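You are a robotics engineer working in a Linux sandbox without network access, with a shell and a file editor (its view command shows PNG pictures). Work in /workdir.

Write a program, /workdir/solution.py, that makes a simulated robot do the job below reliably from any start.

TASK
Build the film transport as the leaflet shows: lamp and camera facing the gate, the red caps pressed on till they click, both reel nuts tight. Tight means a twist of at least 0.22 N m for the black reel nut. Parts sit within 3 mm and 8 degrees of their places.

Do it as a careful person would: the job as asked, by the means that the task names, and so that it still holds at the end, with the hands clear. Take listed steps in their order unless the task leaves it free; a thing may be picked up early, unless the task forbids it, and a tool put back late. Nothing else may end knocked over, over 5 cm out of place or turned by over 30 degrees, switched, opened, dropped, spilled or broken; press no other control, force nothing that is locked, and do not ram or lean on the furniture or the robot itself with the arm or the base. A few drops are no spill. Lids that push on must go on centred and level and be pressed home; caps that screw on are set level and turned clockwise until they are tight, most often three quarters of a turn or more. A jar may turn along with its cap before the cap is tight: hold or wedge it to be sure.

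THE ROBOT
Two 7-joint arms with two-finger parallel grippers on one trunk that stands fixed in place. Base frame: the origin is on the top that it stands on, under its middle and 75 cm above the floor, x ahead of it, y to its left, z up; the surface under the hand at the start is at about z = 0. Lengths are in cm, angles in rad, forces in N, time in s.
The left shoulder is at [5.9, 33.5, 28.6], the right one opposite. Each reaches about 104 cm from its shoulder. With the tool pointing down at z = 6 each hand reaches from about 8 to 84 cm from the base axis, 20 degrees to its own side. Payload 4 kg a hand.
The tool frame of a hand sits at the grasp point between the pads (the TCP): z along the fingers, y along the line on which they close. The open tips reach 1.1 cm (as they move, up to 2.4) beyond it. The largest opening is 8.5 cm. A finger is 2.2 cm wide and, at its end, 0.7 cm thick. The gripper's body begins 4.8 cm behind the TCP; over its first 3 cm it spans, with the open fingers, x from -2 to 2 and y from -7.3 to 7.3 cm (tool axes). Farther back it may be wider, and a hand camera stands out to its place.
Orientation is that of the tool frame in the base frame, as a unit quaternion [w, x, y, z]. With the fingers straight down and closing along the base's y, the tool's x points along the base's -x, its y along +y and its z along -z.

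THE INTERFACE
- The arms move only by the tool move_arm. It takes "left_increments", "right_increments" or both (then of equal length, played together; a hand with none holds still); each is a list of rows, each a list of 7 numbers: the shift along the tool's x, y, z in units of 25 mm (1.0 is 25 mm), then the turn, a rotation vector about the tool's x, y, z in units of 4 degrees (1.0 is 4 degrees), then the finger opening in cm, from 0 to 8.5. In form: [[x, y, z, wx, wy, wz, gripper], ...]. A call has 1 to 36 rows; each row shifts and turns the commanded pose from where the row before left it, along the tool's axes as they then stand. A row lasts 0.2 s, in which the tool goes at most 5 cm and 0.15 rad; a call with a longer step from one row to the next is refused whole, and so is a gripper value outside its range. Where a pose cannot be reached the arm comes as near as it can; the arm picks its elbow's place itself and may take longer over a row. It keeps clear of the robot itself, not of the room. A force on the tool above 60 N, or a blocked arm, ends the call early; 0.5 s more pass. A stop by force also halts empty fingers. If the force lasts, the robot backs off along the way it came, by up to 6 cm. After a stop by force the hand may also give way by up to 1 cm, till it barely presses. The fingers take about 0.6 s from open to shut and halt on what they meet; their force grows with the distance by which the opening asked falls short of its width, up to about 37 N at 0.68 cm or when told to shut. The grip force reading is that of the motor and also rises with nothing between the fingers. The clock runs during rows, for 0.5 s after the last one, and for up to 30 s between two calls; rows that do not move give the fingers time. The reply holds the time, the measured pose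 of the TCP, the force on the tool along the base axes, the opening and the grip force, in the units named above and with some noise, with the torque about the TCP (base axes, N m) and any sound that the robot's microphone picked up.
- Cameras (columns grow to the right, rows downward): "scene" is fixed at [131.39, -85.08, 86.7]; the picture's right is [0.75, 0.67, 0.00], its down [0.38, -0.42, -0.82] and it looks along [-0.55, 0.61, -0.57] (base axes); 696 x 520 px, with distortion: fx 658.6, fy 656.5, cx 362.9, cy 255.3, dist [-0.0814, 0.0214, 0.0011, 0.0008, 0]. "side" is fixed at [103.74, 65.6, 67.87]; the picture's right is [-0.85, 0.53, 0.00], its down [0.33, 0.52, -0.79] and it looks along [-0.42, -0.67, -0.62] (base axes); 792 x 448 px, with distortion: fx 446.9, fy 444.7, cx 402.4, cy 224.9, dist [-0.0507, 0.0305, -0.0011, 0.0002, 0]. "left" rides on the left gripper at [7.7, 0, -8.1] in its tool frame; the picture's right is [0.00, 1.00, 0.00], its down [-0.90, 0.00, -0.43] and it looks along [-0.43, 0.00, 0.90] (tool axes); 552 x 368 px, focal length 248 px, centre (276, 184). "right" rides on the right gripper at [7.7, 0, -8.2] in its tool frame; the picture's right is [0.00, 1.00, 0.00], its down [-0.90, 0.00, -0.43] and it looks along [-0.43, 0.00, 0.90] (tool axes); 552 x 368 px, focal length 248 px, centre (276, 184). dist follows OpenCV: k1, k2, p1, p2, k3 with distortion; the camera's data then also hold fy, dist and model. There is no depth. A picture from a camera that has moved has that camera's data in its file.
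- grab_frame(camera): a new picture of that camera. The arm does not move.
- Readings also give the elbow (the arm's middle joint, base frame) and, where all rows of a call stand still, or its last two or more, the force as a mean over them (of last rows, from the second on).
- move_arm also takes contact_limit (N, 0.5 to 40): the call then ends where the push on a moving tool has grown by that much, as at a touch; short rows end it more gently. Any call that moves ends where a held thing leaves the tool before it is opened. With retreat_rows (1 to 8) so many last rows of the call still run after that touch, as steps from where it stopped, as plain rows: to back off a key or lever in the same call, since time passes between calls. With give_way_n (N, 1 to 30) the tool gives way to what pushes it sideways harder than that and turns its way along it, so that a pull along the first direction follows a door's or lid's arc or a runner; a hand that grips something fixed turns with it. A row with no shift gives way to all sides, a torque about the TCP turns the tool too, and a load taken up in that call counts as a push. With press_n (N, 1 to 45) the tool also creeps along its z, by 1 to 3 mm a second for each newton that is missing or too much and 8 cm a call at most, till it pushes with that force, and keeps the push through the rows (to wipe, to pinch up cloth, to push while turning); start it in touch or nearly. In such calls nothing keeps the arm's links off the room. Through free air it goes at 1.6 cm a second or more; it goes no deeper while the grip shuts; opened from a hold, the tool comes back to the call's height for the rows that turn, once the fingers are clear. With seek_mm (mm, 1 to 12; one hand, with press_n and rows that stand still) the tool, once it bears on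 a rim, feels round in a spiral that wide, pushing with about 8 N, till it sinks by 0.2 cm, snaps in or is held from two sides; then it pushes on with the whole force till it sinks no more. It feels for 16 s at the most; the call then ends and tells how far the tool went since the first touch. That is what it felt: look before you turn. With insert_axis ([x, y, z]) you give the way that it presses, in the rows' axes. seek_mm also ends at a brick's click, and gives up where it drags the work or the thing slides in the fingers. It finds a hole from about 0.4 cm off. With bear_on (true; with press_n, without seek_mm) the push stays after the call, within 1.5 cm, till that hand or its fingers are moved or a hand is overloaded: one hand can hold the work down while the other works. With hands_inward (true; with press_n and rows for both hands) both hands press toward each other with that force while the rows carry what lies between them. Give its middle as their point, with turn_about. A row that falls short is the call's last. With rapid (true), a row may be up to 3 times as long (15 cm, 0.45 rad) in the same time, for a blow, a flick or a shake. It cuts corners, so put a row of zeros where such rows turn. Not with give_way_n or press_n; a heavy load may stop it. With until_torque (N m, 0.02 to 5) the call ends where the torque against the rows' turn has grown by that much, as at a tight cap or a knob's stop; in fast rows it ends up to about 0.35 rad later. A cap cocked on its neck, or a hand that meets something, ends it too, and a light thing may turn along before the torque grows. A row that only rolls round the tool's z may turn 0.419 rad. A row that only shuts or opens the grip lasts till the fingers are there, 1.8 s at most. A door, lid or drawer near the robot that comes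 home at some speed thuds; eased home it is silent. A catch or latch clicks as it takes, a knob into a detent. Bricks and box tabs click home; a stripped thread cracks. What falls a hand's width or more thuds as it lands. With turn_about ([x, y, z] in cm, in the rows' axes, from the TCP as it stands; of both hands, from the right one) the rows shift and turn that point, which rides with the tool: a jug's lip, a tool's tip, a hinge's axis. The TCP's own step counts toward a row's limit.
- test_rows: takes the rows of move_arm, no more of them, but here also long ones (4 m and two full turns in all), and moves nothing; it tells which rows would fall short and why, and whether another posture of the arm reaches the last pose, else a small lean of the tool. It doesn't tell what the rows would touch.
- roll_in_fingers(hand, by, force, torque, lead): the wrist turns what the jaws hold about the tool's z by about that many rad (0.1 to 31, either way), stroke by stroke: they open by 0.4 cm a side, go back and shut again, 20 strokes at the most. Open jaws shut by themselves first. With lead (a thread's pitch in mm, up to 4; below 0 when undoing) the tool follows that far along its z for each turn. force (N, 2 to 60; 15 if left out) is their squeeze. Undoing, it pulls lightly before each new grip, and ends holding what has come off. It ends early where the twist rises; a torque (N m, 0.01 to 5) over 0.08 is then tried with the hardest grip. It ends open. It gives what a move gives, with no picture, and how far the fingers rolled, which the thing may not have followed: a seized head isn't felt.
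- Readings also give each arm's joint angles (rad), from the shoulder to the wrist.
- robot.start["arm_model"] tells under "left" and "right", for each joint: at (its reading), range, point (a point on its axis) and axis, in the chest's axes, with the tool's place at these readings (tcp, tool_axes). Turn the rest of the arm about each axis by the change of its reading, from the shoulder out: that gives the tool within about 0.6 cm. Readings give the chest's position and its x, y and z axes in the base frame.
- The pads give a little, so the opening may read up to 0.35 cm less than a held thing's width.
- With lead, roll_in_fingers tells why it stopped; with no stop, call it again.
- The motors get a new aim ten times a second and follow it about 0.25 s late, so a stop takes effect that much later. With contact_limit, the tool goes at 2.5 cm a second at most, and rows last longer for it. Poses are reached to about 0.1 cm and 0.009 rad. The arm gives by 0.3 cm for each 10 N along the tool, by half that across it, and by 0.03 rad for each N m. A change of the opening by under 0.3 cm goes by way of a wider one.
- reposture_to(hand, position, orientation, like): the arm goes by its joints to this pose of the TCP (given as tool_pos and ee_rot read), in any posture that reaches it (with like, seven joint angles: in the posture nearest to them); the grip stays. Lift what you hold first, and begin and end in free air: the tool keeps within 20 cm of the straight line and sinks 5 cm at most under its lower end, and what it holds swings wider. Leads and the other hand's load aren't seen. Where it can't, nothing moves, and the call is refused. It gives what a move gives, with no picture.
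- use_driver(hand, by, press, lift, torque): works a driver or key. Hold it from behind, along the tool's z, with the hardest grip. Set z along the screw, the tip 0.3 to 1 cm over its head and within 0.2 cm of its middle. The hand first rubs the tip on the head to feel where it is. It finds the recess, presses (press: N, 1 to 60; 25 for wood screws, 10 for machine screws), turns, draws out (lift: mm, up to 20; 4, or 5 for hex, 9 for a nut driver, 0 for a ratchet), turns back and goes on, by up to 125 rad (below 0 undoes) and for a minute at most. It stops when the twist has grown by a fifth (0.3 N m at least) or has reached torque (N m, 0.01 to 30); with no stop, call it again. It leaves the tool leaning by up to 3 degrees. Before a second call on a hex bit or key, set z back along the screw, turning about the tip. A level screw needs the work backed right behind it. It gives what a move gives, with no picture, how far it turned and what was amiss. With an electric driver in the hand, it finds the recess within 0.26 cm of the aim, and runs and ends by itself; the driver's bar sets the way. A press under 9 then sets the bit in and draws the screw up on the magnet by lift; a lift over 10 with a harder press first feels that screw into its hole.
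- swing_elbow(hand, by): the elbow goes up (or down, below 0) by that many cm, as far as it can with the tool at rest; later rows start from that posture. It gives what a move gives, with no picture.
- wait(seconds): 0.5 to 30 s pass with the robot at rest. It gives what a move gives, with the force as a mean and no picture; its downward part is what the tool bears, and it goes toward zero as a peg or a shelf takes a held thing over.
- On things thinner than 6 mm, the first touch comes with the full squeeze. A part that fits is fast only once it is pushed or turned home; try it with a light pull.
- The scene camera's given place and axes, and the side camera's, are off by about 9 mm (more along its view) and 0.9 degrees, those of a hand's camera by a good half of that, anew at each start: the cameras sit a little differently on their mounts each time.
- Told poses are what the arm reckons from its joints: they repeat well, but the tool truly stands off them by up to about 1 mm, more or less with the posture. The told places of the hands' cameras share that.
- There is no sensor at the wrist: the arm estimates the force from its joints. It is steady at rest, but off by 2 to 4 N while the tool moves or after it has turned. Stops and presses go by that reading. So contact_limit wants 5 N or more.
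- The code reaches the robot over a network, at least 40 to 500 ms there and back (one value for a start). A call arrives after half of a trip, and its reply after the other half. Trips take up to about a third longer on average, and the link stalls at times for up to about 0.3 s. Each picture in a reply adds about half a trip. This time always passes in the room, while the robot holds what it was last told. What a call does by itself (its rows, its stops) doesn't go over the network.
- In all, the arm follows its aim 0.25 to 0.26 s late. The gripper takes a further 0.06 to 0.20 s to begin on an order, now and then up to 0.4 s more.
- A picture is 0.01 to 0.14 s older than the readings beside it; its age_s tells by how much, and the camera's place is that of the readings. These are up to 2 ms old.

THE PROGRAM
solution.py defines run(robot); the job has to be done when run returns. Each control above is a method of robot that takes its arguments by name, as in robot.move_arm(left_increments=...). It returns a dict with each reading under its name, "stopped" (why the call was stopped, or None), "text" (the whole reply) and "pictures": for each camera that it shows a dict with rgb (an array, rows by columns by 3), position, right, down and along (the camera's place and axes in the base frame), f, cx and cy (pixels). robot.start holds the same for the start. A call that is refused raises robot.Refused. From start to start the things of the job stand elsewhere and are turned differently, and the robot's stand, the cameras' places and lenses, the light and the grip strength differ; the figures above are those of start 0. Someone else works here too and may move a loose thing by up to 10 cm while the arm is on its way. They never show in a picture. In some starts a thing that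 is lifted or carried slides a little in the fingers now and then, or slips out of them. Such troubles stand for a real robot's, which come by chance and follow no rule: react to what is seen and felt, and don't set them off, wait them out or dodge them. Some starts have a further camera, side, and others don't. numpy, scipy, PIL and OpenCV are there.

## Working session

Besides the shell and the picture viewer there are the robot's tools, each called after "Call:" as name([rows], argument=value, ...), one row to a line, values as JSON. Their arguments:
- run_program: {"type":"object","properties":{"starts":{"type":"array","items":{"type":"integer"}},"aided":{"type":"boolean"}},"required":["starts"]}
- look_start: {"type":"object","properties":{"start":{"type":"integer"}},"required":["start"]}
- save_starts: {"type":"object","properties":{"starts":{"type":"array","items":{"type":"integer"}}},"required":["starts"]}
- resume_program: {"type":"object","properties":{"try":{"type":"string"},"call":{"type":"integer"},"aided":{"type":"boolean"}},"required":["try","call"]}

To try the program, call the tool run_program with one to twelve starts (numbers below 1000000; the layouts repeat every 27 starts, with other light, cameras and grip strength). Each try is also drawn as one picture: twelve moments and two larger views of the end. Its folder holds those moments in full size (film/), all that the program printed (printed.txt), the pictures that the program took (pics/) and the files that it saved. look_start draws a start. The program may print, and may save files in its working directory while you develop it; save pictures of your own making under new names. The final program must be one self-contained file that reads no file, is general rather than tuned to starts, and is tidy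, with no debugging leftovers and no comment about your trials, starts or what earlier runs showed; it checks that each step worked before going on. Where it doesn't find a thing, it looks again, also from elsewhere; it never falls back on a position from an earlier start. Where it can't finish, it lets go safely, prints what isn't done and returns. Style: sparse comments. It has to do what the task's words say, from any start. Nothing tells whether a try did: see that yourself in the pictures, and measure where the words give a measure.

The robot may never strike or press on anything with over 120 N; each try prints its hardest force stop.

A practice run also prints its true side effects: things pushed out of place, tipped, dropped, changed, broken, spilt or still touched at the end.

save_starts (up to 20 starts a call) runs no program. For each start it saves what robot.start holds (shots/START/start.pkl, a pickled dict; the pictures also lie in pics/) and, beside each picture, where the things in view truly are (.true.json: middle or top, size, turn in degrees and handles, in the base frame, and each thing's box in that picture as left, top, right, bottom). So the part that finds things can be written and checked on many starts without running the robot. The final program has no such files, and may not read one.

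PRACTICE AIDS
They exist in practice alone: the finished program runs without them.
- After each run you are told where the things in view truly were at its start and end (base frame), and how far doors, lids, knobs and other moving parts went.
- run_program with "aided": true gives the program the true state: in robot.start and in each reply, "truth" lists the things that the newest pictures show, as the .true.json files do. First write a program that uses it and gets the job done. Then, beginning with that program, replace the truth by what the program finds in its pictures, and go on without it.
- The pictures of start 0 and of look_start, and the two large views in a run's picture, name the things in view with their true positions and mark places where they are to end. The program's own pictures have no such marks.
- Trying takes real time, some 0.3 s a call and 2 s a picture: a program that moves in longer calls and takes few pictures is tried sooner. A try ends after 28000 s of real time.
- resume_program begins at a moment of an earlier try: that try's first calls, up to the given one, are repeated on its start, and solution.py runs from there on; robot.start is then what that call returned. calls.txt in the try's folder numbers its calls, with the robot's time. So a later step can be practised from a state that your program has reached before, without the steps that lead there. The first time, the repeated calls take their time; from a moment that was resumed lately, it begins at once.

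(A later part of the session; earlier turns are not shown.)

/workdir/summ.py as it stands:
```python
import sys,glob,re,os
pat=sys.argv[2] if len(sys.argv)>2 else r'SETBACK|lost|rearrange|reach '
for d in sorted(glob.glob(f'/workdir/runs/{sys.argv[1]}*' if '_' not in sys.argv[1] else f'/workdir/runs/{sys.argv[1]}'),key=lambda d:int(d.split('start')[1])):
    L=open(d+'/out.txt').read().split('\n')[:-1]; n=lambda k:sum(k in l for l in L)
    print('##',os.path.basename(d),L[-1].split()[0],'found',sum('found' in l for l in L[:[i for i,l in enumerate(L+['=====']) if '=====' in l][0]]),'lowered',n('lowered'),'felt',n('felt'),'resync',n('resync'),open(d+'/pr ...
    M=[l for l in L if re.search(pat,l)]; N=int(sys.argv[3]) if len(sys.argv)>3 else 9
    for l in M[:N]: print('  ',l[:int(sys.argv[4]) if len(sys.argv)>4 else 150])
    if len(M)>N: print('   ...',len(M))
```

View /workdir/v/a.png

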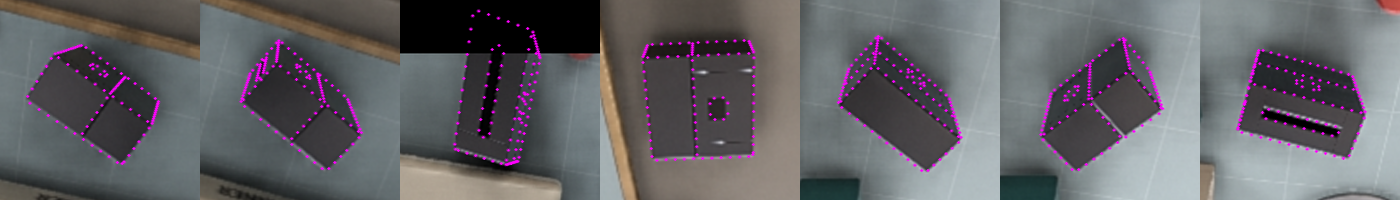

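Call:
run_program(starts=[1,3,4,6,25,8,9,10,11,13], aided=true)

```text
start 1: the program ran to its end; ended at 1263 s after 567 calls; force stops 0; side effects: none; picture: runs/012_start1/film.png
truly, at the start (base frame, cm): reel platter middle [38.6, -32.7, 2.0], turned -107.0 degrees; yellow film core middle [65.7, 36.1, 0.8], turned 9.0 degrees; brass spacer middle [69.7, -25.7, 1.6], turned -112.0 degrees; white guide roller middle [64.2, -42.5, 1.0], turned 106.0 degrees; reel platter middle [40.5, 32.1, 1.8], turned 5.0 degrees; blue film core middle [51.4, -37.5, 1.7], turned 83.0 degrees; brass spacer middle [41.5, 16.8, 1.6], turned -30.0 degrees; white guide roller middle [71.7, 25.9, 1.5], turned -79.0 degrees; green cleaning roller middle [65.2, 10.1, 2.1], turned -76.0 degrees; film sprocket middle [71.5, -37.2, 1.6], turned 5.0 degrees; film gate middle [65.9, -1.1, 3.4], turned -142.0 degrees; pressure plate middle [69.4, 13.2, 1.5], turned -93.0 degrees; lamp house middle [68.6, -30.5, 3.4], turned 14.0 degrees; scanner camera middle [57.1, 34.2, 2.4], turned -28.0 degrees; black reel nut middle [51.0, -24.0, 1.8], turned 90.0 degrees; black reel nut middle [49.2, 34.7, 0.7], turned 136.0 degrees
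truly, at the end (base frame, cm): reel platter middle [47.7, -12.8, 5.9], turned 180.0 degrees; yellow film core middle [47.7, -12.8, 6.1], turned -150.0 degrees; brass spacer middle [58.7, -15.6, 4.6], turned -97.0 degrees; white guide roller middle [58.7, -15.6, 6.1], turned 106.0 degrees; reel platter middle [47.7, 6.8, 5.9], turned -18.0 degrees; blue film core middle [47.7, 6.9, 6.1], turned -150.0 degrees; brass spacer middle [58.6, 9.6, 4.6], turned -53.0 degrees; white guide roller middle [58.6, 9.6, 6.1], turned -118.0 degrees; green cleaning roller middle [56.2, -10.0, 6.1], turned -106.0 degrees; film sprocket middle [56.2, 4.0, 6.1], turned 91.0 degrees; film gate middle [54.8, -3.0, 5.4], turned -90.0 degrees; pressure plate middle [54.8, -2.9, 7.2], turned 90.0 degrees; lamp house middle [59.2, -3.0, 5.4], turned 90.0 degrees; scanner camera middle [47.4, -2.9, 5.5], turned 90.0 degrees; black reel nut middle [47.7, -12.8, 7.6], turned 79.0 degrees; black reel nut middle [47.7, 6.8, 7.6], turned 35.0 degrees

start 3: the program ran to its end; ended at 450 s after 286 calls; force stops 0; side effects: none; picture: runs/012_start3/film.png
truly, at the start (base frame, cm): reel platter middle [35.1, -34.2, 2.0], turned -111.0 degrees; yellow film core middle [56.5, 31.7, 1.7], turned -105.0 degrees; brass spacer middle [41.5, 15.0, 1.6], turned -74.0 degrees; white guide roller middle [46.8, -39.5, 1.2], turned -1.0 degrees; reel platter middle [41.5, 23.8, 2.0], turned 90.0 degrees; blue film core middle [55.9, -42.8, 0.8], turned 124.0 degrees; brass spacer middle [69.1, 3.1, 1.6], turned 54.0 degrees; white guide roller middle [38.4, 32.8, 1.0], turned 81.0 degrees; green cleaning roller middle [46.4, 34.9, 1.0], turned 91.0 degrees; film sprocket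 middle [49.1, -33.1, 2.1], turned -80.0 degrees; film gate middle [55.6, -23.4, 3.4], turned 7.0 degrees; pressure plate middle [63.0, 15.7, 1.6], turned 102.0 degrees; lamp house middle [45.2, -25.5, 3.4], turned -89.0 degrees; scanner camera middle [70.4, 35.6, 2.4], turned 167.0 degrees; black reel nut middle [66.2, -39.9, 0.7], turned -160.0 degrees; black reel nut middle [59.4, 23.1, 1.8], turned -78.0 degrees
truly, at the end (base frame, cm): reel platter middle [35.1, -34.2, 2.0], turned -111.0 degrees; yellow film core middle [56.5, 31.7, 1.7], turned -105.0 degrees; brass spacer middle [41.5, 15.0, 1.6], turned -74.0 degrees; white guide roller middle [46.8, -39.5, 1.2], turned -1.0 degrees; reel platter middle [41.5, 23.8, 2.0], turned 90.0 degrees; blue film core middle [55.9, -42.8, 0.8], turned 124.0 degrees; brass spacer middle [69.1, 3.1, 1.6], turned 54.0 degrees; white guide roller middle [38.4, 32.8, 1.0], turned 81.0 degrees; green cleaning roller middle [46.4, 34.9, 1.0], turned 91.0 degrees; film sprocket middle [49.1, -33.1, 2.1], turned -80.0 degrees; film gate middle [54.8, -3.0, 5.4], turned -90.0 degrees; pressure plate middle [54.7, -3.0, 7.2], turned 90.0 degrees; lamp house middle [59.1, -3.0, 5.4], turned 90.0 degrees; scanner camera middle [47.3, -3.0, 5.5], turned 90.0 degrees; black reel nut middle [66.2, -39.9, 0.7], turned -160.0 degrees; black reel nut middle [59.4, 23.1, 1.8], turned -78.0 degrees
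Stopped, as the right arm falls short. Not done: brass spacer on the left, brass spacer on the right, white roller on the left, white roller on the right, sprocket on the left, green roller on the right, red cap on the left, red cap on the right, red cap on the left, red cap on the right, reel platter on the left, reel platter on the right, blue core on the left, yellow core on the right, reel nut on the left, reel nut on the right

start 4: the program ran to its end; ended at 364 s after 259 calls; force stops 0; side effects: none; picture: runs/012_start4/film.png
truly, at the start (base frame, cm): reel platter middle [46.5, -34.8, 2.0], turned 90.0 degrees; yellow film core middle [62.8, 20.1, 1.9], turned 81.0 degrees; brass spacer middle [59.6, 14.8, 1.6], turned 1.0 degrees; white guide roller middle [72.3, -35.5, 2.1], turned -50.0 degrees; reel platter middle [40.4, 23.2, 2.0], turned 125.0 degrees; blue film core middle [50.5, -44.8, 0.8], turned -46.0 degrees; brass spacer middle [74.1, -5.1, 1.6], turned 113.0 degrees; white guide roller middle [69.1, 6.2, 2.1], turned -95.0 degrees; green cleaning roller middle [56.9, 30.7, 1.0], turned -164.0 degrees; film sprocket middle [67.6, -27.2, 2.1], turned 57.0 degrees; film gate middle [70.1, -17.0, 3.4], turned -114.0 degrees; pressure plate middle [50.3, 27.7, 2.1], turned 70.0 degrees; lamp house middle [58.1, -35.4, 3.4], turned -72.0 degrees; scanner camera middle [72.0, 18.3, 3.5], turned 101.0 degrees; black reel nut middle [41.7, -43.7, 1.0], turned 42.0 degrees; black reel nut middle [63.0, 27.9, 0.7], turned -14.0 degrees
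truly, at the end (base frame, cm): reel platter middle [46.5, -34.8, 2.0], turned 90.0 degrees; yellow film core middle [62.8, 20.1, 1.9], turned 81.0 degrees; brass spacer middle [59.6, 14.8, 1.6], turned 1.0 degrees; white guide roller middle [72.3, -35.5, 2.1], turned -50.0 degrees; reel platter middle [40.4, 23.2, 2.0], turned 125.0 degrees; blue film core middle [50.5, -44.8, 0.8], turned -46.0 degrees; brass spacer middle [74.1, -5.1, 1.6], turned 113.0 degrees; white guide roller middle [69.1, 6.2, 2.1], turned -95.0 degrees; green cleaning roller middle [56.9, 30.7, 1.0], turned -164.0 degrees; film sprocket middle [67.6, -27.2, 2.1], turned 57.0 degrees; film gate middle [59.8, -8.0, 5.4], turned -90.0 degrees; pressure plate middle [59.8, -8.0, 7.2], turned 89.0 degrees; lamp house middle [64.1, -8.1, 5.4], turned 90.0 degrees; scanner camera middle [52.4, -8.1, 5.5], turned 90.0 degrees; black reel nut middle [41.7, -43.7, 1.0], turned 42.0 degrees; black reel nut middle [63.0, 27.9, 0.7], turned -14.0 degrees
Stopped, as the right arm falls short. Not done: brass spacer on the left, brass spacer on the right, white roller on the left, white roller on the right, sprocket on the left, green roller on the right, red cap on the left, red cap on the right, red cap on the left, red cap on the right, reel platter on the left, reel platter on the right, blue core on the left, yellow core on the right, reel nut on the left, reel nut on the right

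start 6: the program ran to its end; ended at 1280 s after 579 calls; force stops 0; side effects: none; picture: runs/012_start6/film.png
truly, at the start (base frame, cm): reel platter middle [46.5, -29.8, 2.0], turned 90.0 degrees; yellow film core middle [50.1, 22.0, 1.9], turned 155.0 degrees; brass spacer middle [53.1, -21.5, 1.6], turned 56.0 degrees; white guide roller middle [37.7, -32.9, 2.1], turned 144.0 degrees; reel platter middle [36.9, 25.7, 2.0], turned 134.0 degrees; blue film core middle [65.2, -30.2, 1.9], turned -69.0 degrees; brass spacer middle [67.2, 22.3, 1.6], turned -69.0 degrees; white guide roller middle [73.7, 21.0, 2.1], turned -93.0 degrees; green cleaning roller middle [47.3, 33.7, 1.0], turned 39.0 degrees; film sprocket middle [47.4, -38.7, 1.0], turned -41.0 degrees; film gate middle [73.0, -17.6, 3.4], turned -87.0 degrees; pressure plate middle [61.8, 19.2, 1.6], turned 94.0 degrees; lamp house middle [58.2, -22.5, 3.4], turned 150.0 degrees; scanner camera middle [73.4, 34.8, 2.0], turned 164.0 degrees; black reel nut middle [55.6, -38.8, 0.7], turned 18.0 degrees; black reel nut middle [66.5, 17.0, 1.8], turned 170.0 degrees
truly, at the end (base frame, cm): reel platter middle [52.7, -12.8, 5.9], turned 163.0 degrees; yellow film core middle [52.6, -12.9, 6.1], turned 162.0 degrees; brass spacer middle [63.6, -15.6, 4.6], turned 10.0 degrees; white guide roller middle [63.6, -15.6, 6.1], turned -165.0 degrees; reel platter middle [52.7, 6.8, 5.9], turned 32.0 degrees; blue film core middle [52.6, 6.7, 6.1], turned -25.0 degrees; brass spacer middle [63.6, 9.6, 4.6], turned -39.0 degrees; white guide roller middle [63.6, 9.6, 6.1], turned -124.0 degrees; green cleaning roller middle [61.2, -10.0, 6.1], turned -81.0 degrees; film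 sprocket middle [61.2, 4.0, 6.1], turned 78.0 degrees; film gate middle [59.7, -3.0, 5.4], turned -90.0 degrees; pressure plate middle [59.7, -3.0, 7.2], turned 90.0 degrees; lamp house middle [64.1, -3.0, 5.4], turned 90.0 degrees; scanner camera middle [52.3, -3.0, 5.5], turned 90.0 degrees; black reel nut middle [52.7, -12.8, 7.6], turned 117.0 degrees; black reel nut middle [52.7, 6.8, 7.6], turned 78.0 degrees

start 25: the program ran to its end; ended at 1307 s after 632 calls; force stops 0; side effects: none; picture: runs/012_start25/film.png
truly, at the start (base frame, cm): reel platter middle [57.1, -30.1, 2.0], turned -11.0 degrees; yellow film core middle [54.9, 19.2, 1.9], turned 142.0 degrees; brass spacer middle [74.9, -5.4, 1.6], turned -154.0 degrees; white guide roller middle [76.8, -30.3, 1.5], turned 143.0 degrees; reel platter middle [43.6, 22.1, 2.0], turned -147.0 degrees; blue film core middle [63.3, -46.8, 0.8], turned -165.0 degrees; brass spacer middle [76.8, -1.0, 0.7], turned 86.0 degrees; white guide roller middle [64.5, 28.9, 1.2], turned 3.0 degrees; green cleaning roller middle [58.7, 29.9, 1.0], turned -117.0 degrees; film sprocket middle [67.1, -31.9, 2.1], turned -180.0 degrees; film gate middle [60.8, -40.9, 3.4], turned -7.0 degrees; pressure plate middle [73.4, 29.1, 2.1], turned -47.0 degrees; lamp house middle [71.4, -37.5, 3.4], turned 90.0 degrees; scanner camera middle [70.9, 18.7, 3.5], turned 133.0 degrees; black reel nut middle [75.2, -45.9, 0.7], turned -168.0 degrees; black reel nut middle [57.0, 11.7, 1.8], turned 170.0 degrees
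truly, at the end (base frame, cm): reel platter middle [52.7, -17.8, 5.9], turned -25.0 degrees; yellow film core middle [52.8, -17.8, 6.1], turned 82.0 degrees; brass spacer middle [63.6, -20.6, 4.6], turned -156.0 degrees; white guide roller middle [63.6, -20.6, 6.1], turned -177.0 degrees; reel platter middle [52.7, 1.8, 5.9], turned 165.0 degrees; blue film core middle [52.7, 1.7, 6.1], turned -120.0 degrees; brass spacer middle [63.6, 4.5, 4.6], turned 82.0 degrees; white guide roller middle [63.6, 4.6, 6.1], turned 78.0 degrees; green cleaning roller middle [61.2, -15.0, 6.1], turned -162.0 degrees; film sprocket middle [61.2, -1.0, 6.1], turned -150.0 degrees; film gate middle [59.8, -8.0, 5.4], turned 90.0 degrees; pressure plate middle [59.9, -8.1, 7.2], turned -90.0 degrees; lamp house middle [64.1, -8.0, 5.4], turned 90.0 degrees; scanner camera middle [52.3, -8.0, 5.5], turned 90.0 degrees; black reel nut middle [52.7, -17.8, 7.6], turned -142.0 degrees; black reel nut middle [52.7, 1.8, 7.6], turned -171.0 degrees

start 8: the program ran to its end; ended at 475 s after 315 calls; force stops 0; side effects: none; picture: runs/012_start8/film.png
truly, at the start (base frame, cm): reel platter middle [44.6, -34.1, 1.7], turned 65.0 degrees; yellow film core middle [60.1, 32.8, 1.9], turned 91.0 degrees; brass spacer middle [69.6, 18.6, 1.6], turned -155.0 degrees; white guide roller middle [65.7, -34.9, 1.0], turned 118.0 degrees; reel platter middle [41.6, 36.2, 2.0], turned 11.0 degrees; blue film core middle [58.5, -23.8, 1.9], turned -101.0 degrees; brass spacer middle [66.5, 34.9, 1.6], turned -145.0 degrees; white guide roller middle [71.9, 38.1, 1.0], turned -32.0 degrees; green cleaning roller middle [56.0, 21.0, 2.1], turned -152.0 degrees;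 film sprocket middle [72.6, -1.8, 2.1], turned -155.0 degrees; film gate middle [55.1, -34.7, 2.8], turned 57.0 degrees; pressure plate middle [50.3, 36.6, 1.1], turned 131.0 degrees; lamp house middle [74.7, -10.5, 3.4], turned -111.0 degrees; scanner camera middle [72.2, 31.1, 3.5], turned 179.0 degrees; black reel nut middle [65.6, -24.9, 1.8], turned 151.0 degrees; black reel nut middle [50.3, 27.1, 1.8], turned 19.0 degrees
truly, at the end (base frame, cm): reel platter middle [44.6, -34.1, 1.7], turned 65.0 degrees; yellow film core middle [60.1, 32.8, 1.9], turned 91.0 degrees; brass spacer middle [69.6, 18.6, 1.6], turned -155.0 degrees; white guide roller middle [65.7, -34.9, 1.0], turned 118.0 degrees; reel platter middle [41.6, 36.2, 2.0], turned 11.0 degrees; blue film core middle [58.5, -23.8, 1.9], turned -101.0 degrees; brass spacer middle [66.5, 34.9, 1.6], turned -145.0 degrees; white guide roller middle [71.9, 38.1, 1.0], turned -32.0 degrees; green cleaning roller middle [56.0, 21.0, 2.1], turned -152.0 degrees; film sprocket middle [72.6, -1.8, 2.1], turned -155.0 degrees; film gate middle [59.8, 2.0, 5.4], turned 90.0 degrees; pressure plate middle [59.7, 2.0, 7.2], turned 90.0 degrees; lamp house middle [64.1, 2.0, 5.4], turned 90.0 degrees; scanner camera middle [52.4, 2.0, 5.5], turned 91.0 degrees; black reel nut middle [65.6, -24.9, 1.8], turned 151.0 degrees; black reel nut middle [50.3, 27.1, 1.8], turned 19.0 degrees
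Stopped, as the right arm falls short. Not done: brass spacer on the left, brass spacer on the right, white roller on the left, white roller on the right, sprocket on the left, green roller on the right, red cap on the left, red cap on the right, red cap on the left, red cap on the right, reel platter on the left, reel platter on the right, blue core on the left, yellow core on the right, reel nut on the left, reel nut on the right

start 9: the program ran to its end; ended at 1170 s after 534 calls; force stops 0; side effects: none; picture: runs/012_start9/film.png
truly, at the start (base frame, cm): reel platter middle [38.1, -33.3, 2.0], turned -15.0 degrees; yellow film core middle [48.0, 15.8, 1.9], turned -1.0 degrees; brass spacer middle [53.9, 37.9, 0.5], turned -6.0 degrees; white guide roller middle [51.4, -22.5, 2.1], turned 12.0 degrees; reel platter middle [46.1, 26.8, 2.0], turned -124.0 degrees; blue film core middle [55.1, -39.8, 0.8], turned 39.0 degrees; brass spacer middle [76.7, 20.3, 0.5], turned 91.0 degrees; white guide roller middle [60.1, 21.5, 2.1], turned 60.0 degrees; green cleaning roller middle [76.0, 33.6, 1.0], turned 131.0 degrees; film sprocket middle [59.0, -25.6, 2.1], turned 111.0 degrees; film gate middle [73.5, -1.6, 3.4], turned -64.0 degrees; pressure plate middle [62.0, 16.2, 1.6], turned -65.0 degrees; lamp house middle [68.7, -42.4, 2.3], turned 35.0 degrees; scanner camera middle [71.3, 26.6, 3.5], turned 98.0 degrees; black reel nut middle [65.3, -31.6, 1.8], turned -27.0 degrees; black reel nut middle [67.5, 19.7, 1.8], turned -111.0 degrees
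truly, at the end (base frame, cm): reel platter middle [52.7, -12.8, 5.9], turned -30.0 degrees; yellow film core middle [52.8, -12.9, 6.1], turned 60.0 degrees; brass spacer middle [63.6, 9.6, 4.6], turned -22.0 degrees; white guide roller middle [63.6, -15.6, 6.1], turned -18.0 degrees; reel platter middle [52.7, 6.8, 5.9], turned -141.0 degrees; blue film core middle [52.8, 6.7, 6.1], turned 159.0 degrees; brass spacer middle [63.6, -15.6, 4.6], turned 47.0 degrees; white guide roller middle [63.6, 9.6, 6.1], turned 59.0 degrees; green cleaning roller middle [61.2, -10.0, 6.1], turned 56.0 degrees; film sprocket middle [61.2, 4.0, 6.1], turned 126.0 degrees; film gate middle [59.7, -2.9, 5.4], turned -90.0 degrees; pressure plate middle [59.7, -3.0, 7.2], turned 90.0 degrees; lamp house middle [64.1, -3.0, 5.4], turned 90.0 degrees; scanner camera middle [52.3, -3.0, 5.5], turned 89.0 degrees; black reel nut middle [52.7, -12.8, 7.6], turned -22.0 degrees; black reel nut middle [52.7, 6.8, 7.6], turned -151.0 degrees

start 10: the program ran to its end; ended at 1151 s after 544 calls; force stops 0; side effects: none; picture: runs/012_start10/film.png
truly, at the start (base frame, cm): reel platter middle [39.4, -36.8, 2.0], turned -80.0 degrees; yellow film core middle [57.1, 19.1, 1.9], turned 87.0 degrees; brass spacer middle [75.0, -14.0, 1.6], turned 84.0 degrees; white guide roller middle [60.8, -39.6, 1.2], turned -13.0 degrees; reel platter middle [40.4, 29.5, 2.0], turned 175.0 degrees; blue film core middle [49.9, -40.6, 0.8], turned -151.0 degrees; brass spacer middle [75.1, -24.0, 1.6], turned 71.0 degrees; white guide roller middle [54.7, 32.5, 1.6], turned -41.0 degrees; green cleaning roller middle [71.2, 11.1, 2.1], turned -155.0 degrees; film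 sprocket middle [47.2, -27.7, 2.1], turned -82.0 degrees; film gate middle [65.1, -29.8, 3.4], turned -1.0 degrees; pressure plate middle [71.4, 2.8, 1.6], turned -62.0 degrees; lamp house middle [53.7, -24.0, 3.4], turned -172.0 degrees; scanner camera middle [75.0, 26.7, 3.5], turned -17.0 degrees; black reel nut middle [56.2, -33.9, 1.8], turned 172.0 degrees; black reel nut middle [62.9, 33.3, 0.7], turned -52.0 degrees
truly, at the end (base frame, cm): reel platter middle [52.7, -12.8, 5.9], turned -159.0 degrees; yellow film core middle [52.7, -12.8, 6.1], turned -53.0 degrees; brass spacer middle [63.6, 9.6, 4.6], turned 113.0 degrees; white guide roller middle [63.6, -15.6, 6.1], turned -152.0 degrees; reel platter middle [52.7, 6.8, 5.9], turned 145.0 degrees; blue film core middle [52.7, 6.7, 6.1], turned -47.0 degrees; brass spacer middle [63.6, -15.6, 4.6], turned 41.0 degrees; white guide roller middle [63.6, 9.6, 6.1], turned -92.0 degrees; green cleaning roller middle [61.2, -10.0, 6.1], turned 130.0 degrees; film sprocket middle [61.2, 4.0, 6.1], turned -52.0 degrees; film gate middle [59.7, -3.1, 5.4], turned -90.0 degrees; pressure plate middle [59.7, -3.1, 7.2], turned 90.0 degrees; lamp house middle [64.1, -3.0, 5.4], turned 90.0 degrees; scanner camera middle [52.4, -3.0, 5.5], turned 90.0 degrees; black reel nut middle [52.7, -12.8, 7.6], turned 177.0 degrees; black reel nut middle [52.7, 6.8, 7.6], turned 176.0 degrees

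start 11: the program ran to its end; ended at 376 s after 185 calls; force stops 0; side effects: none; picture: runs/012_start11/film.png
truly, at the start (base frame, cm): reel platter middle [46.9, -37.8, 1.9], turned -15.0 degrees; yellow film core middle [47.6, 20.2, 1.9], turned 72.0 degrees; brass spacer middle [70.6, -8.3, 1.6], turned 140.0 degrees; white guide roller middle [67.2, -39.3, 1.0], turned -155.0 degrees; reel platter middle [39.8, 30.5, 2.0], turned -98.0 degrees; blue film core middle [58.0, -37.8, 1.7], turned 121.0 degrees; brass spacer middle [68.6, 21.5, 1.6], turned -52.0 degrees; white guide roller middle [55.0, 20.0, 2.1], turned -14.0 degrees; green cleaning roller middle [75.4, 28.8, 2.1], turned 33.0 degrees; film sprocket middle [66.4, -27.5, 2.1], turned 124.0 degrees; film gate middle [60.5, -30.5, 3.4], turned 25.0 degrees; pressure plate middle [70.1, 13.3, 1.6], turned -132.0 degrees; lamp house middle [48.4, -24.3, 3.4], turned 169.0 degrees; scanner camera middle [63.0, 33.3, 2.4], turned -95.0 degrees; black reel nut middle [58.8, -23.9, 1.8], turned -91.0 degrees; black reel nut middle [51.2, 33.0, 0.7], turned -17.0 degrees
truly, at the end (base frame, cm): reel platter middle [46.9, -37.8, 1.9], turned -15.0 degrees; yellow film core middle [47.6, 20.2, 1.9], turned 72.0 degrees; brass spacer middle [70.6, -8.3, 1.6], turned 140.0 degrees; white guide roller middle [67.2, -39.3, 1.0], turned -155.0 degrees; reel platter middle [39.8, 30.5, 2.0], turned -98.0 degrees; blue film core middle [58.0, -37.8, 1.6], turned 121.0 degrees; brass spacer middle [68.6, 21.5, 1.6], turned -52.0 degrees; white guide roller middle [55.0, 20.0, 2.1], turned -14.0 degrees; green cleaning roller middle [75.4, 28.8, 2.1], turned 33.0 degrees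; film sprocket middle [66.4, -27.5, 2.1], turned 124.0 degrees; film gate middle [59.8, -3.1, 5.4], turned 90.0 degrees; pressure plate middle [70.1, 13.3, 1.6], turned -132.0 degrees; lamp house middle [48.4, -24.3, 3.4], turned 169.0 degrees; scanner camera middle [63.0, 33.3, 2.4], turned -95.0 degrees; black reel nut middle [58.8, -23.9, 1.8], turned -91.0 degrees; black reel nut middle [51.2, 33.0, 0.7], turned -17.0 degrees
Stopped, as the pressure plate could not be fitted. Not done: pressure plate, camera, lamp house, brass spacer on the left, brass spacer on the right, white roller on the left, white roller on the right, sprocket on the left, green roller on the right, red cap on the left, red cap on the right, red cap on the left, red cap on the right, reel platter on the left, reel platter on the right, blue core on the left, yellow core on the right, reel nut on the left, reel nut on the right

start 13: the program ran to its end; ended at 1883 s after 822 calls; force stops 0; side effects: filmdeck leaflet is still touched; picture: runs/012_start13/film.png
truly, at the start (base frame, cm): reel platter middle [40.1, -36.8, 2.0], turned -46.0 degrees; yellow film core middle [48.6, 17.4, 1.9], turned 59.0 degrees; brass spacer middle [76.8, 12.2, 0.5], turned -2.0 degrees; white guide roller middle [59.9, -39.4, 1.0], turned -136.0 degrees; reel platter middle [41.3, 32.4, 1.8], turned 38.0 degrees; blue film core middle [66.6, -32.3, 1.9], turned -142.0 degrees; brass spacer middle [63.5, 30.7, 1.6], turned -15.0 degrees; white guide roller middle [64.1, 16.0, 2.1], turned -90.0 degrees; green cleaning roller middle [71.6, 37.1, 1.0], turned -121.0 degrees; film sprocket middle [73.8, 4.5, 2.1], turned -73.0 degrees; film gate middle [62.9, -21.6, 3.4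], turned 139.0 degrees; pressure plate middle [58.9, 31.4, 1.4], turned -145.0 degrees; lamp house middle [74.8, -30.8, 3.4], turned -5.0 degrees; scanner camera middle [61.6, 23.8, 3.5], turned 172.0 degrees; black reel nut middle [51.9, -39.0, 0.7], turned -114.0 degrees; black reel nut middle [76.2, -6.5, 1.4], turned -82.0 degrees
truly, at the end (base frame, cm): reel platter middle [52.9, -12.9, 5.9], turned 118.0 degrees; yellow film core middle [52.9, -13.0, 6.1], turned 163.0 degrees; brass spacer middle [63.8, -15.7, 4.6], turned -46.0 degrees; white guide roller middle [63.8, -15.6, 6.1], turned -62.0 degrees; reel platter middle [52.8, 6.7, 5.9], turned 16.0 degrees; blue film core middle [52.9, 6.7, 6.1], turned -97.0 degrees; brass spacer middle [63.7, 9.6, 4.6], turned -37.0 degrees; white guide roller middle [63.7, 9.5, 6.1], turned -46.0 degrees; green cleaning roller middle [61.4, -10.0, 6.1], turned -165.0 degrees; film sprocket middle [61.3, 4.0, 6.1], turned -46.0 degrees; film gate middle [60.0, -3.1, 5.4], turned -90.0 degrees; pressure plate middle [60.0, -3.1, 7.2], turned 90.0 degrees; lamp house middle [64.2, -3.1, 5.4], turned 90.0 degrees; scanner camera middle [52.5, -3.0, 5.5], turned 90.0 degrees; black reel nut middle [52.8, 6.7, 7.6], turned -94.0 degrees; black reel nut middle [52.9, -12.9, 7.6], turned -55.0 degrees
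Stopped, as the right arm falls short. Not done: reel nut on the right
```

```bash
cd /workdir && python3 summ.py 012 'SETBACK|lost|rearrange|reach ' 8 120
```

```text
## 012_start1 [1262|32m|p122] found 20 lowered 20 felt 5 resync 6 
   [160|5m|p30] rearrange pressure plate [54.61 22. 1.57] [-0.63 0.75 0.17]
## 012_start3 [450|10m|p44] found 21 lowered 4 felt 0 resync 53 Stopped, as the right arm falls short. Not done: brass spacer on the l
   [162|5m|p30] rearrange pressure plate [52.63 19.92 1.57] [-0.34 0.93 0.17]
   [313|8m|p44] SETBACK the right arm falls short
   [323|8m|p44] SETBACK the right arm falls short
   [332|8m|p44] SETBACK the right arm falls short
   [341|8m|p44] SETBACK the right arm falls short
   [349|8m|p44] SETBACK the right arm falls short
   [358|8m|p44] SETBACK the right arm falls short
   [367|8m|p44] SETBACK the right arm falls short
   ... 17
## 012_start4 [364|8m|p36] found 21 lowered 4 felt 1 resync 53 Stopped, as the right arm falls short. Not done: brass spacer on the l
   [238|6m|p36] SETBACK the right arm falls short
   [247|6m|p36] SETBACK the right arm falls short
   [255|6m|p36] SETBACK the right arm falls short
   [263|7m|p36] SETBACK the right arm falls short
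   [271|7m|p36] SETBACK the right arm falls short
   [279|7m|p36] SETBACK the right arm falls short
   [287|7m|p36] SETBACK the right arm falls short
   [295|7m|p36] SETBACK the right arm falls short
   ... 16
## 012_start6 [1277|32m|p117] found 21 lowered 20 felt 3 resync 7 
   [156|4m|p30] rearrange pressure plate [59.44 26.07 1.57] [-0.34 -0.93 0.17]
   [262|6m|p42] SETBACK the left arm stopped: stopped in row 6 (left hand): the held thing left the tool; the commanded pos
   [456|11m|p64] SETBACK the fingers did not get the white roller
   [482|11m|p67] reach left [ 31.86 -27.59 4.02] [ 0.37 0.1 -0.92] left hand would fall short: row 8 (row 8: the arm would 
   [492|11m|p68] lost white roller [ 32.62 -27.38 2.1 ] 0.24 0.75
## 012_start8 [475|10m|p52] found 21 lowered 4 felt 0 resync 55 Stopped, as the right arm falls short. Not done: brass spacer on the l
   [174|5m|p33] rearrange pressure plate [63.28 24.93 1.57] [-0.34 0.93 0.17]
   [284|7m|p44] rearrange lamp house [ 51.75 -26.97 3.4 ] [0. 0. 1.]
   [357|8m|p52] SETBACK the right arm falls short
   [366|8m|p52] SETBACK the right arm falls short
   [374|9m|p52] SETBACK the right arm falls short
   [381|9m|p52] SETBACK the right arm falls short
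   [389|9m|p52] SETBACK the right arm falls short
   [396|9m|p52] SETBACK the right arm falls short
   ... 18
## 012_start9 [1167|30m|p103] found 21 lowered 20 felt 3 resync 7 
   [157|5m|p30] rearrange pressure plate [53.79 22.01 1.57] [-0.63 0.75 0.17]
   [295|7m|p42] SETBACK the fingers did not get the lamp house
## 012_start10 [1148|29m|p107] found 21 lowered 20 felt 1 resync 9 
   [150|4m|p30] rearrange pressure plate [50.03 23.91 1.57] [-0.63 0.75 0.17]
   [394|9m|p59] rearrange white roller [ 55.51 -25.96 2.1 ] [-0. -0. -1.]
## 012_start11 [369|8m|p75] found 21 lowered 1 felt 0 resync 0 Stopped, as the pressure plate could not be fitted. Not done: pressure
   [162|4m|p30] SETBACK the pressure plate cannot be gripped where it lies
   [176|5m|p33] SETBACK the pressure plate cannot be gripped where it lies
   [190|5m|p36] SETBACK the pressure plate cannot be gripped where it lies
   [204|5m|p39] SETBACK the pressure plate cannot be gripped where it lies
   [218|5m|p42] SETBACK the pressure plate cannot be gripped where it lies
   [231|6m|p45] SETBACK the pressure plate cannot be gripped where it lies
   [245|6m|p48] SETBACK the pressure plate cannot be gripped where it lies
   [259|6m|p51] SETBACK the pressure plate cannot be gripped where it lies
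   ... 16
## 012_start13 [1883|43m|p149] found 21 lowered 20 felt 6 resync 70 Stopped, as the right arm falls short. Not done: reel nut on the right
   [193|5m|p30] rearrange pressure plate [53.8 25.97 1.57] [-0.34 -0.93 0.17]
   [218|5m|p31] SETBACK the left arm stopped: stopped in row 20 (left hand): the held thing left the tool; the commanded po
   [272|6m|p38] SETBACK the left arm stopped: stopped in row 20 (left hand): the held thing left the tool; the commanded po
   [650|14m|p80] SETBACK the fingers did not get the sprocket
   [1061|23m|p119] rearrange reel nut [ 53.93 -29.86 1.8 ] [0. 0. 1.]
   [1127|24m|p123] SETBACK the right arm falls short
   [1130|24m|p123] reach right [ 51.85 -39.07 2.74] [ 0. 0. -1.] right hand would fall short: row 1, 2, 3, 4 (row 1: joint 
   [1130|24m|p123] reach right [52.95 7.02 10.42] [ 0. 0. -1.] right hand would fall short: row 2, 3, 4, 5 (row 2: joint 6,
   ... 26
## 012_start25 [1304|35m|p128] found 21 lowered 20 felt 4 resync 13 
   [204|5m|p34] SETBACK the fingers did not get the lamp house
   [255|6m|p43] rearrange brass spacer [63.3 17.03 1.88] [ 0.87 0.5 -0. ]
   [300|7m|p48] rearrange brass spacer [49.89 13. 2.3 ] [ 0. -0. -1.]
   [423|10m|p62] rearrange white roller [65.16 19.13 2.1 ] [ 0. -0. -1.]
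   [514|12m|p73] rearrange white roller [ 47.99 -37.21 2.1 ] [0. 0. 1.]
   [768|19m|p100] SETBACK the left arm stopped: stopped in row 5 (left hand): the held thing left the tool; the commanded p
```

```bash
cd /workdir && ls && wc -l src/*.py && cat build.sh && cat xtrace.py && cat summ.py
```

```text
bench0.pkl
bench25.pkl
bench7.pkl
benches
build.sh
camlib.py
deckviews.pkl
deckviews2.pkl
dev.py
dev0.py
dev1.py
e1.py
e2.py
e3.py
e4.py
e5.py
ed.py
fk.py
inst.pkl
m1.py
m2.py
m3.py
m4.py
mkbench.py
mont.py
pics
runs
shots
sim.py
solution.py
src
st.py
st2.py
start0
summ.py
t1.py
t10.py
t11.py
t2.py
t3.py
t4.py
t5.py
t6.py
t7.py
t8.py
t9.py
truth.py
up.py
v
v1.py
v2.py
xcommon.py
xlib.py
xtrace.py
  223 src/a_geometry.py
  139 src/b_model.py
  249 src/c_vision.py
  284 src/d_parts.py
  174 src/e_arm.py
  185 src/f_plan.py
  364 src/g_job.py
 1618 total
#!/bin/bash
cd /workdir && cat src/*.py "$@" > solution.py && python3 -c "import ast;ast.parse(open('solution.py').read())"


import os, pickle, time, re
np.set_printoptions(precision=2, suppress=True, linewidth=250, legacy="1.25") if np.__version__ >= "2" else np.set_printoptions(precision=2, suppress=True, linewidth=250)
_LOG, _ALL, _T0, _S = open("out.txt", "w"), open("all.txt", "w"), time.time(), {"t": 0, "n": 0, "truth": None, "pic": 0}
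os.makedirs("dbg", exist_ok=True)
FAST, EXTRA = True, True
def _fast(job, nut, gripping):
    arm = job.arm; stroke = 5.2
    while nut.position[2] - nut.place.pose[2, 3] + THREAD_LENGTH > 0.2:
        arm.go(gripping(wrap(lean_and_yaw(arm.aim[:3, :3])[1] - arm.bearing(nut.pose))))
        arm.play(arm.line(arm.aim, gripping(stroke / 2), arc=0.4)); arm.grip(0)
        arm.play(arm.line(arm.aim, gripping(-stroke / 2), arc=0.4)); arm.grip(5.1)
        nut.pose = shifted(nut.pose, -stroke / (2 * np.pi) * THREAD_PITCH * Z)
    arm.play(arm.line(arm.aim, gripping(0), arc=0.4))
def _near(kind, T):
    c = moved(T, Y * {CAMERA: 1.75, LAMP: .3}.get(kind, 0))
    d = [(np.linalg.norm(c - t["centre"]), c - t["centre"], t["tilt"], t["yaw"]) for t in _S["truth"] or [] if t["name"] == _NAMES.get(kind.name)]
    return min(d, key=lambda x: x[0])[1:] if d else ()
_NAMES = {"film gate": "film gate", "pressure plate": "pressure plate", "camera": "scanner camera", "lamp house": "lamp house", "brass spacer": "brass spacer", "white roller": "white guide roller", "green roller": "green cleaning roller", "sprocket": "film sprocket", "reel platter": "reel platter", "blue core": "blue film core", "yellow core": "yellow film core", "reel nut": "black reel nut"}
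def _picture(self):
    r = self.robot.grab_frame(camera=self.name); _S["truth"] = r.get("truth"); _S["pic"] += 1
    _S.setdefault("widths", []).append((self.name, self.width, {k: v for k, v in r["pictures"][self.name].items() if k != "rgb"}, r.get("truth"))); pickle.dump(_S["widths"], open("widths.pkl", "wb"))
    return r["pictures"][self.name]
Arm.picture = _picture
def trace(level, *a, arm=None, arguments=None, view=None, shape=None, T=None, guess=None, check=None, camera=None, deck=None, **k):
    if arm:
        _S["t"] = arm.reply["time_s"]
        extra = [l for l in arm.reply["text"].split("\n") if not l.startswith(("left_", "right_", "time_s", "chest", "left joints", "right joints"))]
        a += (arm.name[0], {k: len(v) if "incr" in k else v for k, v in arguments.items() if k not in ("insert_axis", "like", "orientation")}, arm.tool[:3, 3], "F", arm.read("force"), "w", arm.width, "J", arm.read("joint angles").round(1), " ".join(extra)[:260])
    if check: a += ("err", *_near(check.kind, check.pose)[:2], round(np.degrees(check.tilt)))
    if "held" in k: a += ("err", *_near(k["held"][0].kind, k["held"][1])[:2], round(np.degrees(angle(k["held"][1][:3, 2], Z))))
    if "fast" in k and FAST: _fast(*k["fast"])
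    if "extra" in k:
        if not EXTRA: return
        k["extra"][0].call("roll_in_fingers", hand=k["extra"][0].name, by=2, force=30, torque=0.6, lead=1.25); a += (k["extra"][0].reply["text"][k["extra"][0].reply["text"].find("fingers rolled"):].replace("\n", "; "),)
    if "nut" in k and _S["truth"]: k["nut"][0].picture(); a += _near(NUT, k["nut"][1].pose)
    if "bench" in k:
        b, p, pl = k["bench"]; pickle.dump((b.deck, [(q.kind.name, q.pose, q.place and PLACES.index(q.place)) for q in b.parts], b.parts.index(p), PLACES.index(pl)), open(f"dbg/bench{_S['pic']:03d}.pkl", "wb"))
    if camera: pickle.dump((camera.camera.mount, camera.camera.correction, camera.camera.gains, deck), open(f"cam_{camera.name}.pkl", "wb"))
    if view:
        n = 200; uv = view.project(T[:3, 3]); s = n / 3.2 / shape.size / view.scale(T[:3, 3]); M = np.array([[s, 0, n / 2 - s * uv[0]], [0, s, n / 2 - s * uv[1]]])
        im = cv2.warpAffine(view.rgb[..., ::-1], M, (n, n), flags=cv2.INTER_CUBIC); p, vis = shape.outline(moved(inverse(T), view.eye))
        for q in view.project(moved(T, p[vis])) * s + M[:, 2]: cv2.circle(im, (int(q[0] * 16), int(q[1] * 16)), 13, (255, 0, 255), -1, cv2.LINE_AA, 4)
        cv2.imwrite(f"dbg/{_S['pic']:03d}_{a[0][:2]}.png", im)
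        pickle.dump((_S["pic"], [k.name for k in KINDS if k.shape is shape][0], T, guess), open(f"dbg/{_S['pic']:03d}_{a[0][:2]}.pkl", "wb"))
    line = re.sub(r" +", " ", f"[{_S['t']:.0f}|{(time.time() - _T0) / 60:.0f}m|p{_S['pic']}] " + " ".join(map(str, a))).replace("array", "")
    print(line, file=_ALL, flush=True)
    if level < 2: print(line, file=_LOG, flush=True)
import sys,glob,re,os
pat=sys.argv[2] if len(sys.argv)>2 else r'SETBACK|lost|rearrange|reach '
for d in sorted(glob.glob(f'/workdir/runs/{sys.argv[1]}*' if '_' not in sys.argv[1] else f'/workdir/runs/{sys.argv[1]}'),key=lambda d:int(d.split('start')[1])):
    L=open(d+'/out.txt').read().split('\n')[:-1]; n=lambda k:sum(k in l for l in L)
    print('##',os.path.basename(d),L[-1].split()[0],'found',sum('found' in l for l in L[:[i for i,l in enumerate(L+['=====']) if '=====' in l][0]]),'lowered',n('lowered'),'felt',n('felt'),'resync',n('resync'),open(d+'/printed.txt').read()[:70].strip() if os.path.exists(d+'/printed.txt') else '')
    M=[l for l in L if re.search(pat,l)]; N=int(sys.argv[3]) if len(sys.argv)>3 else 9
    for l in M[:N]: print('  ',l[:int(sys.argv[4]) if len(sys.argv)>4 else 150])
    if len(M)>N: print('   ...',len(M))
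```

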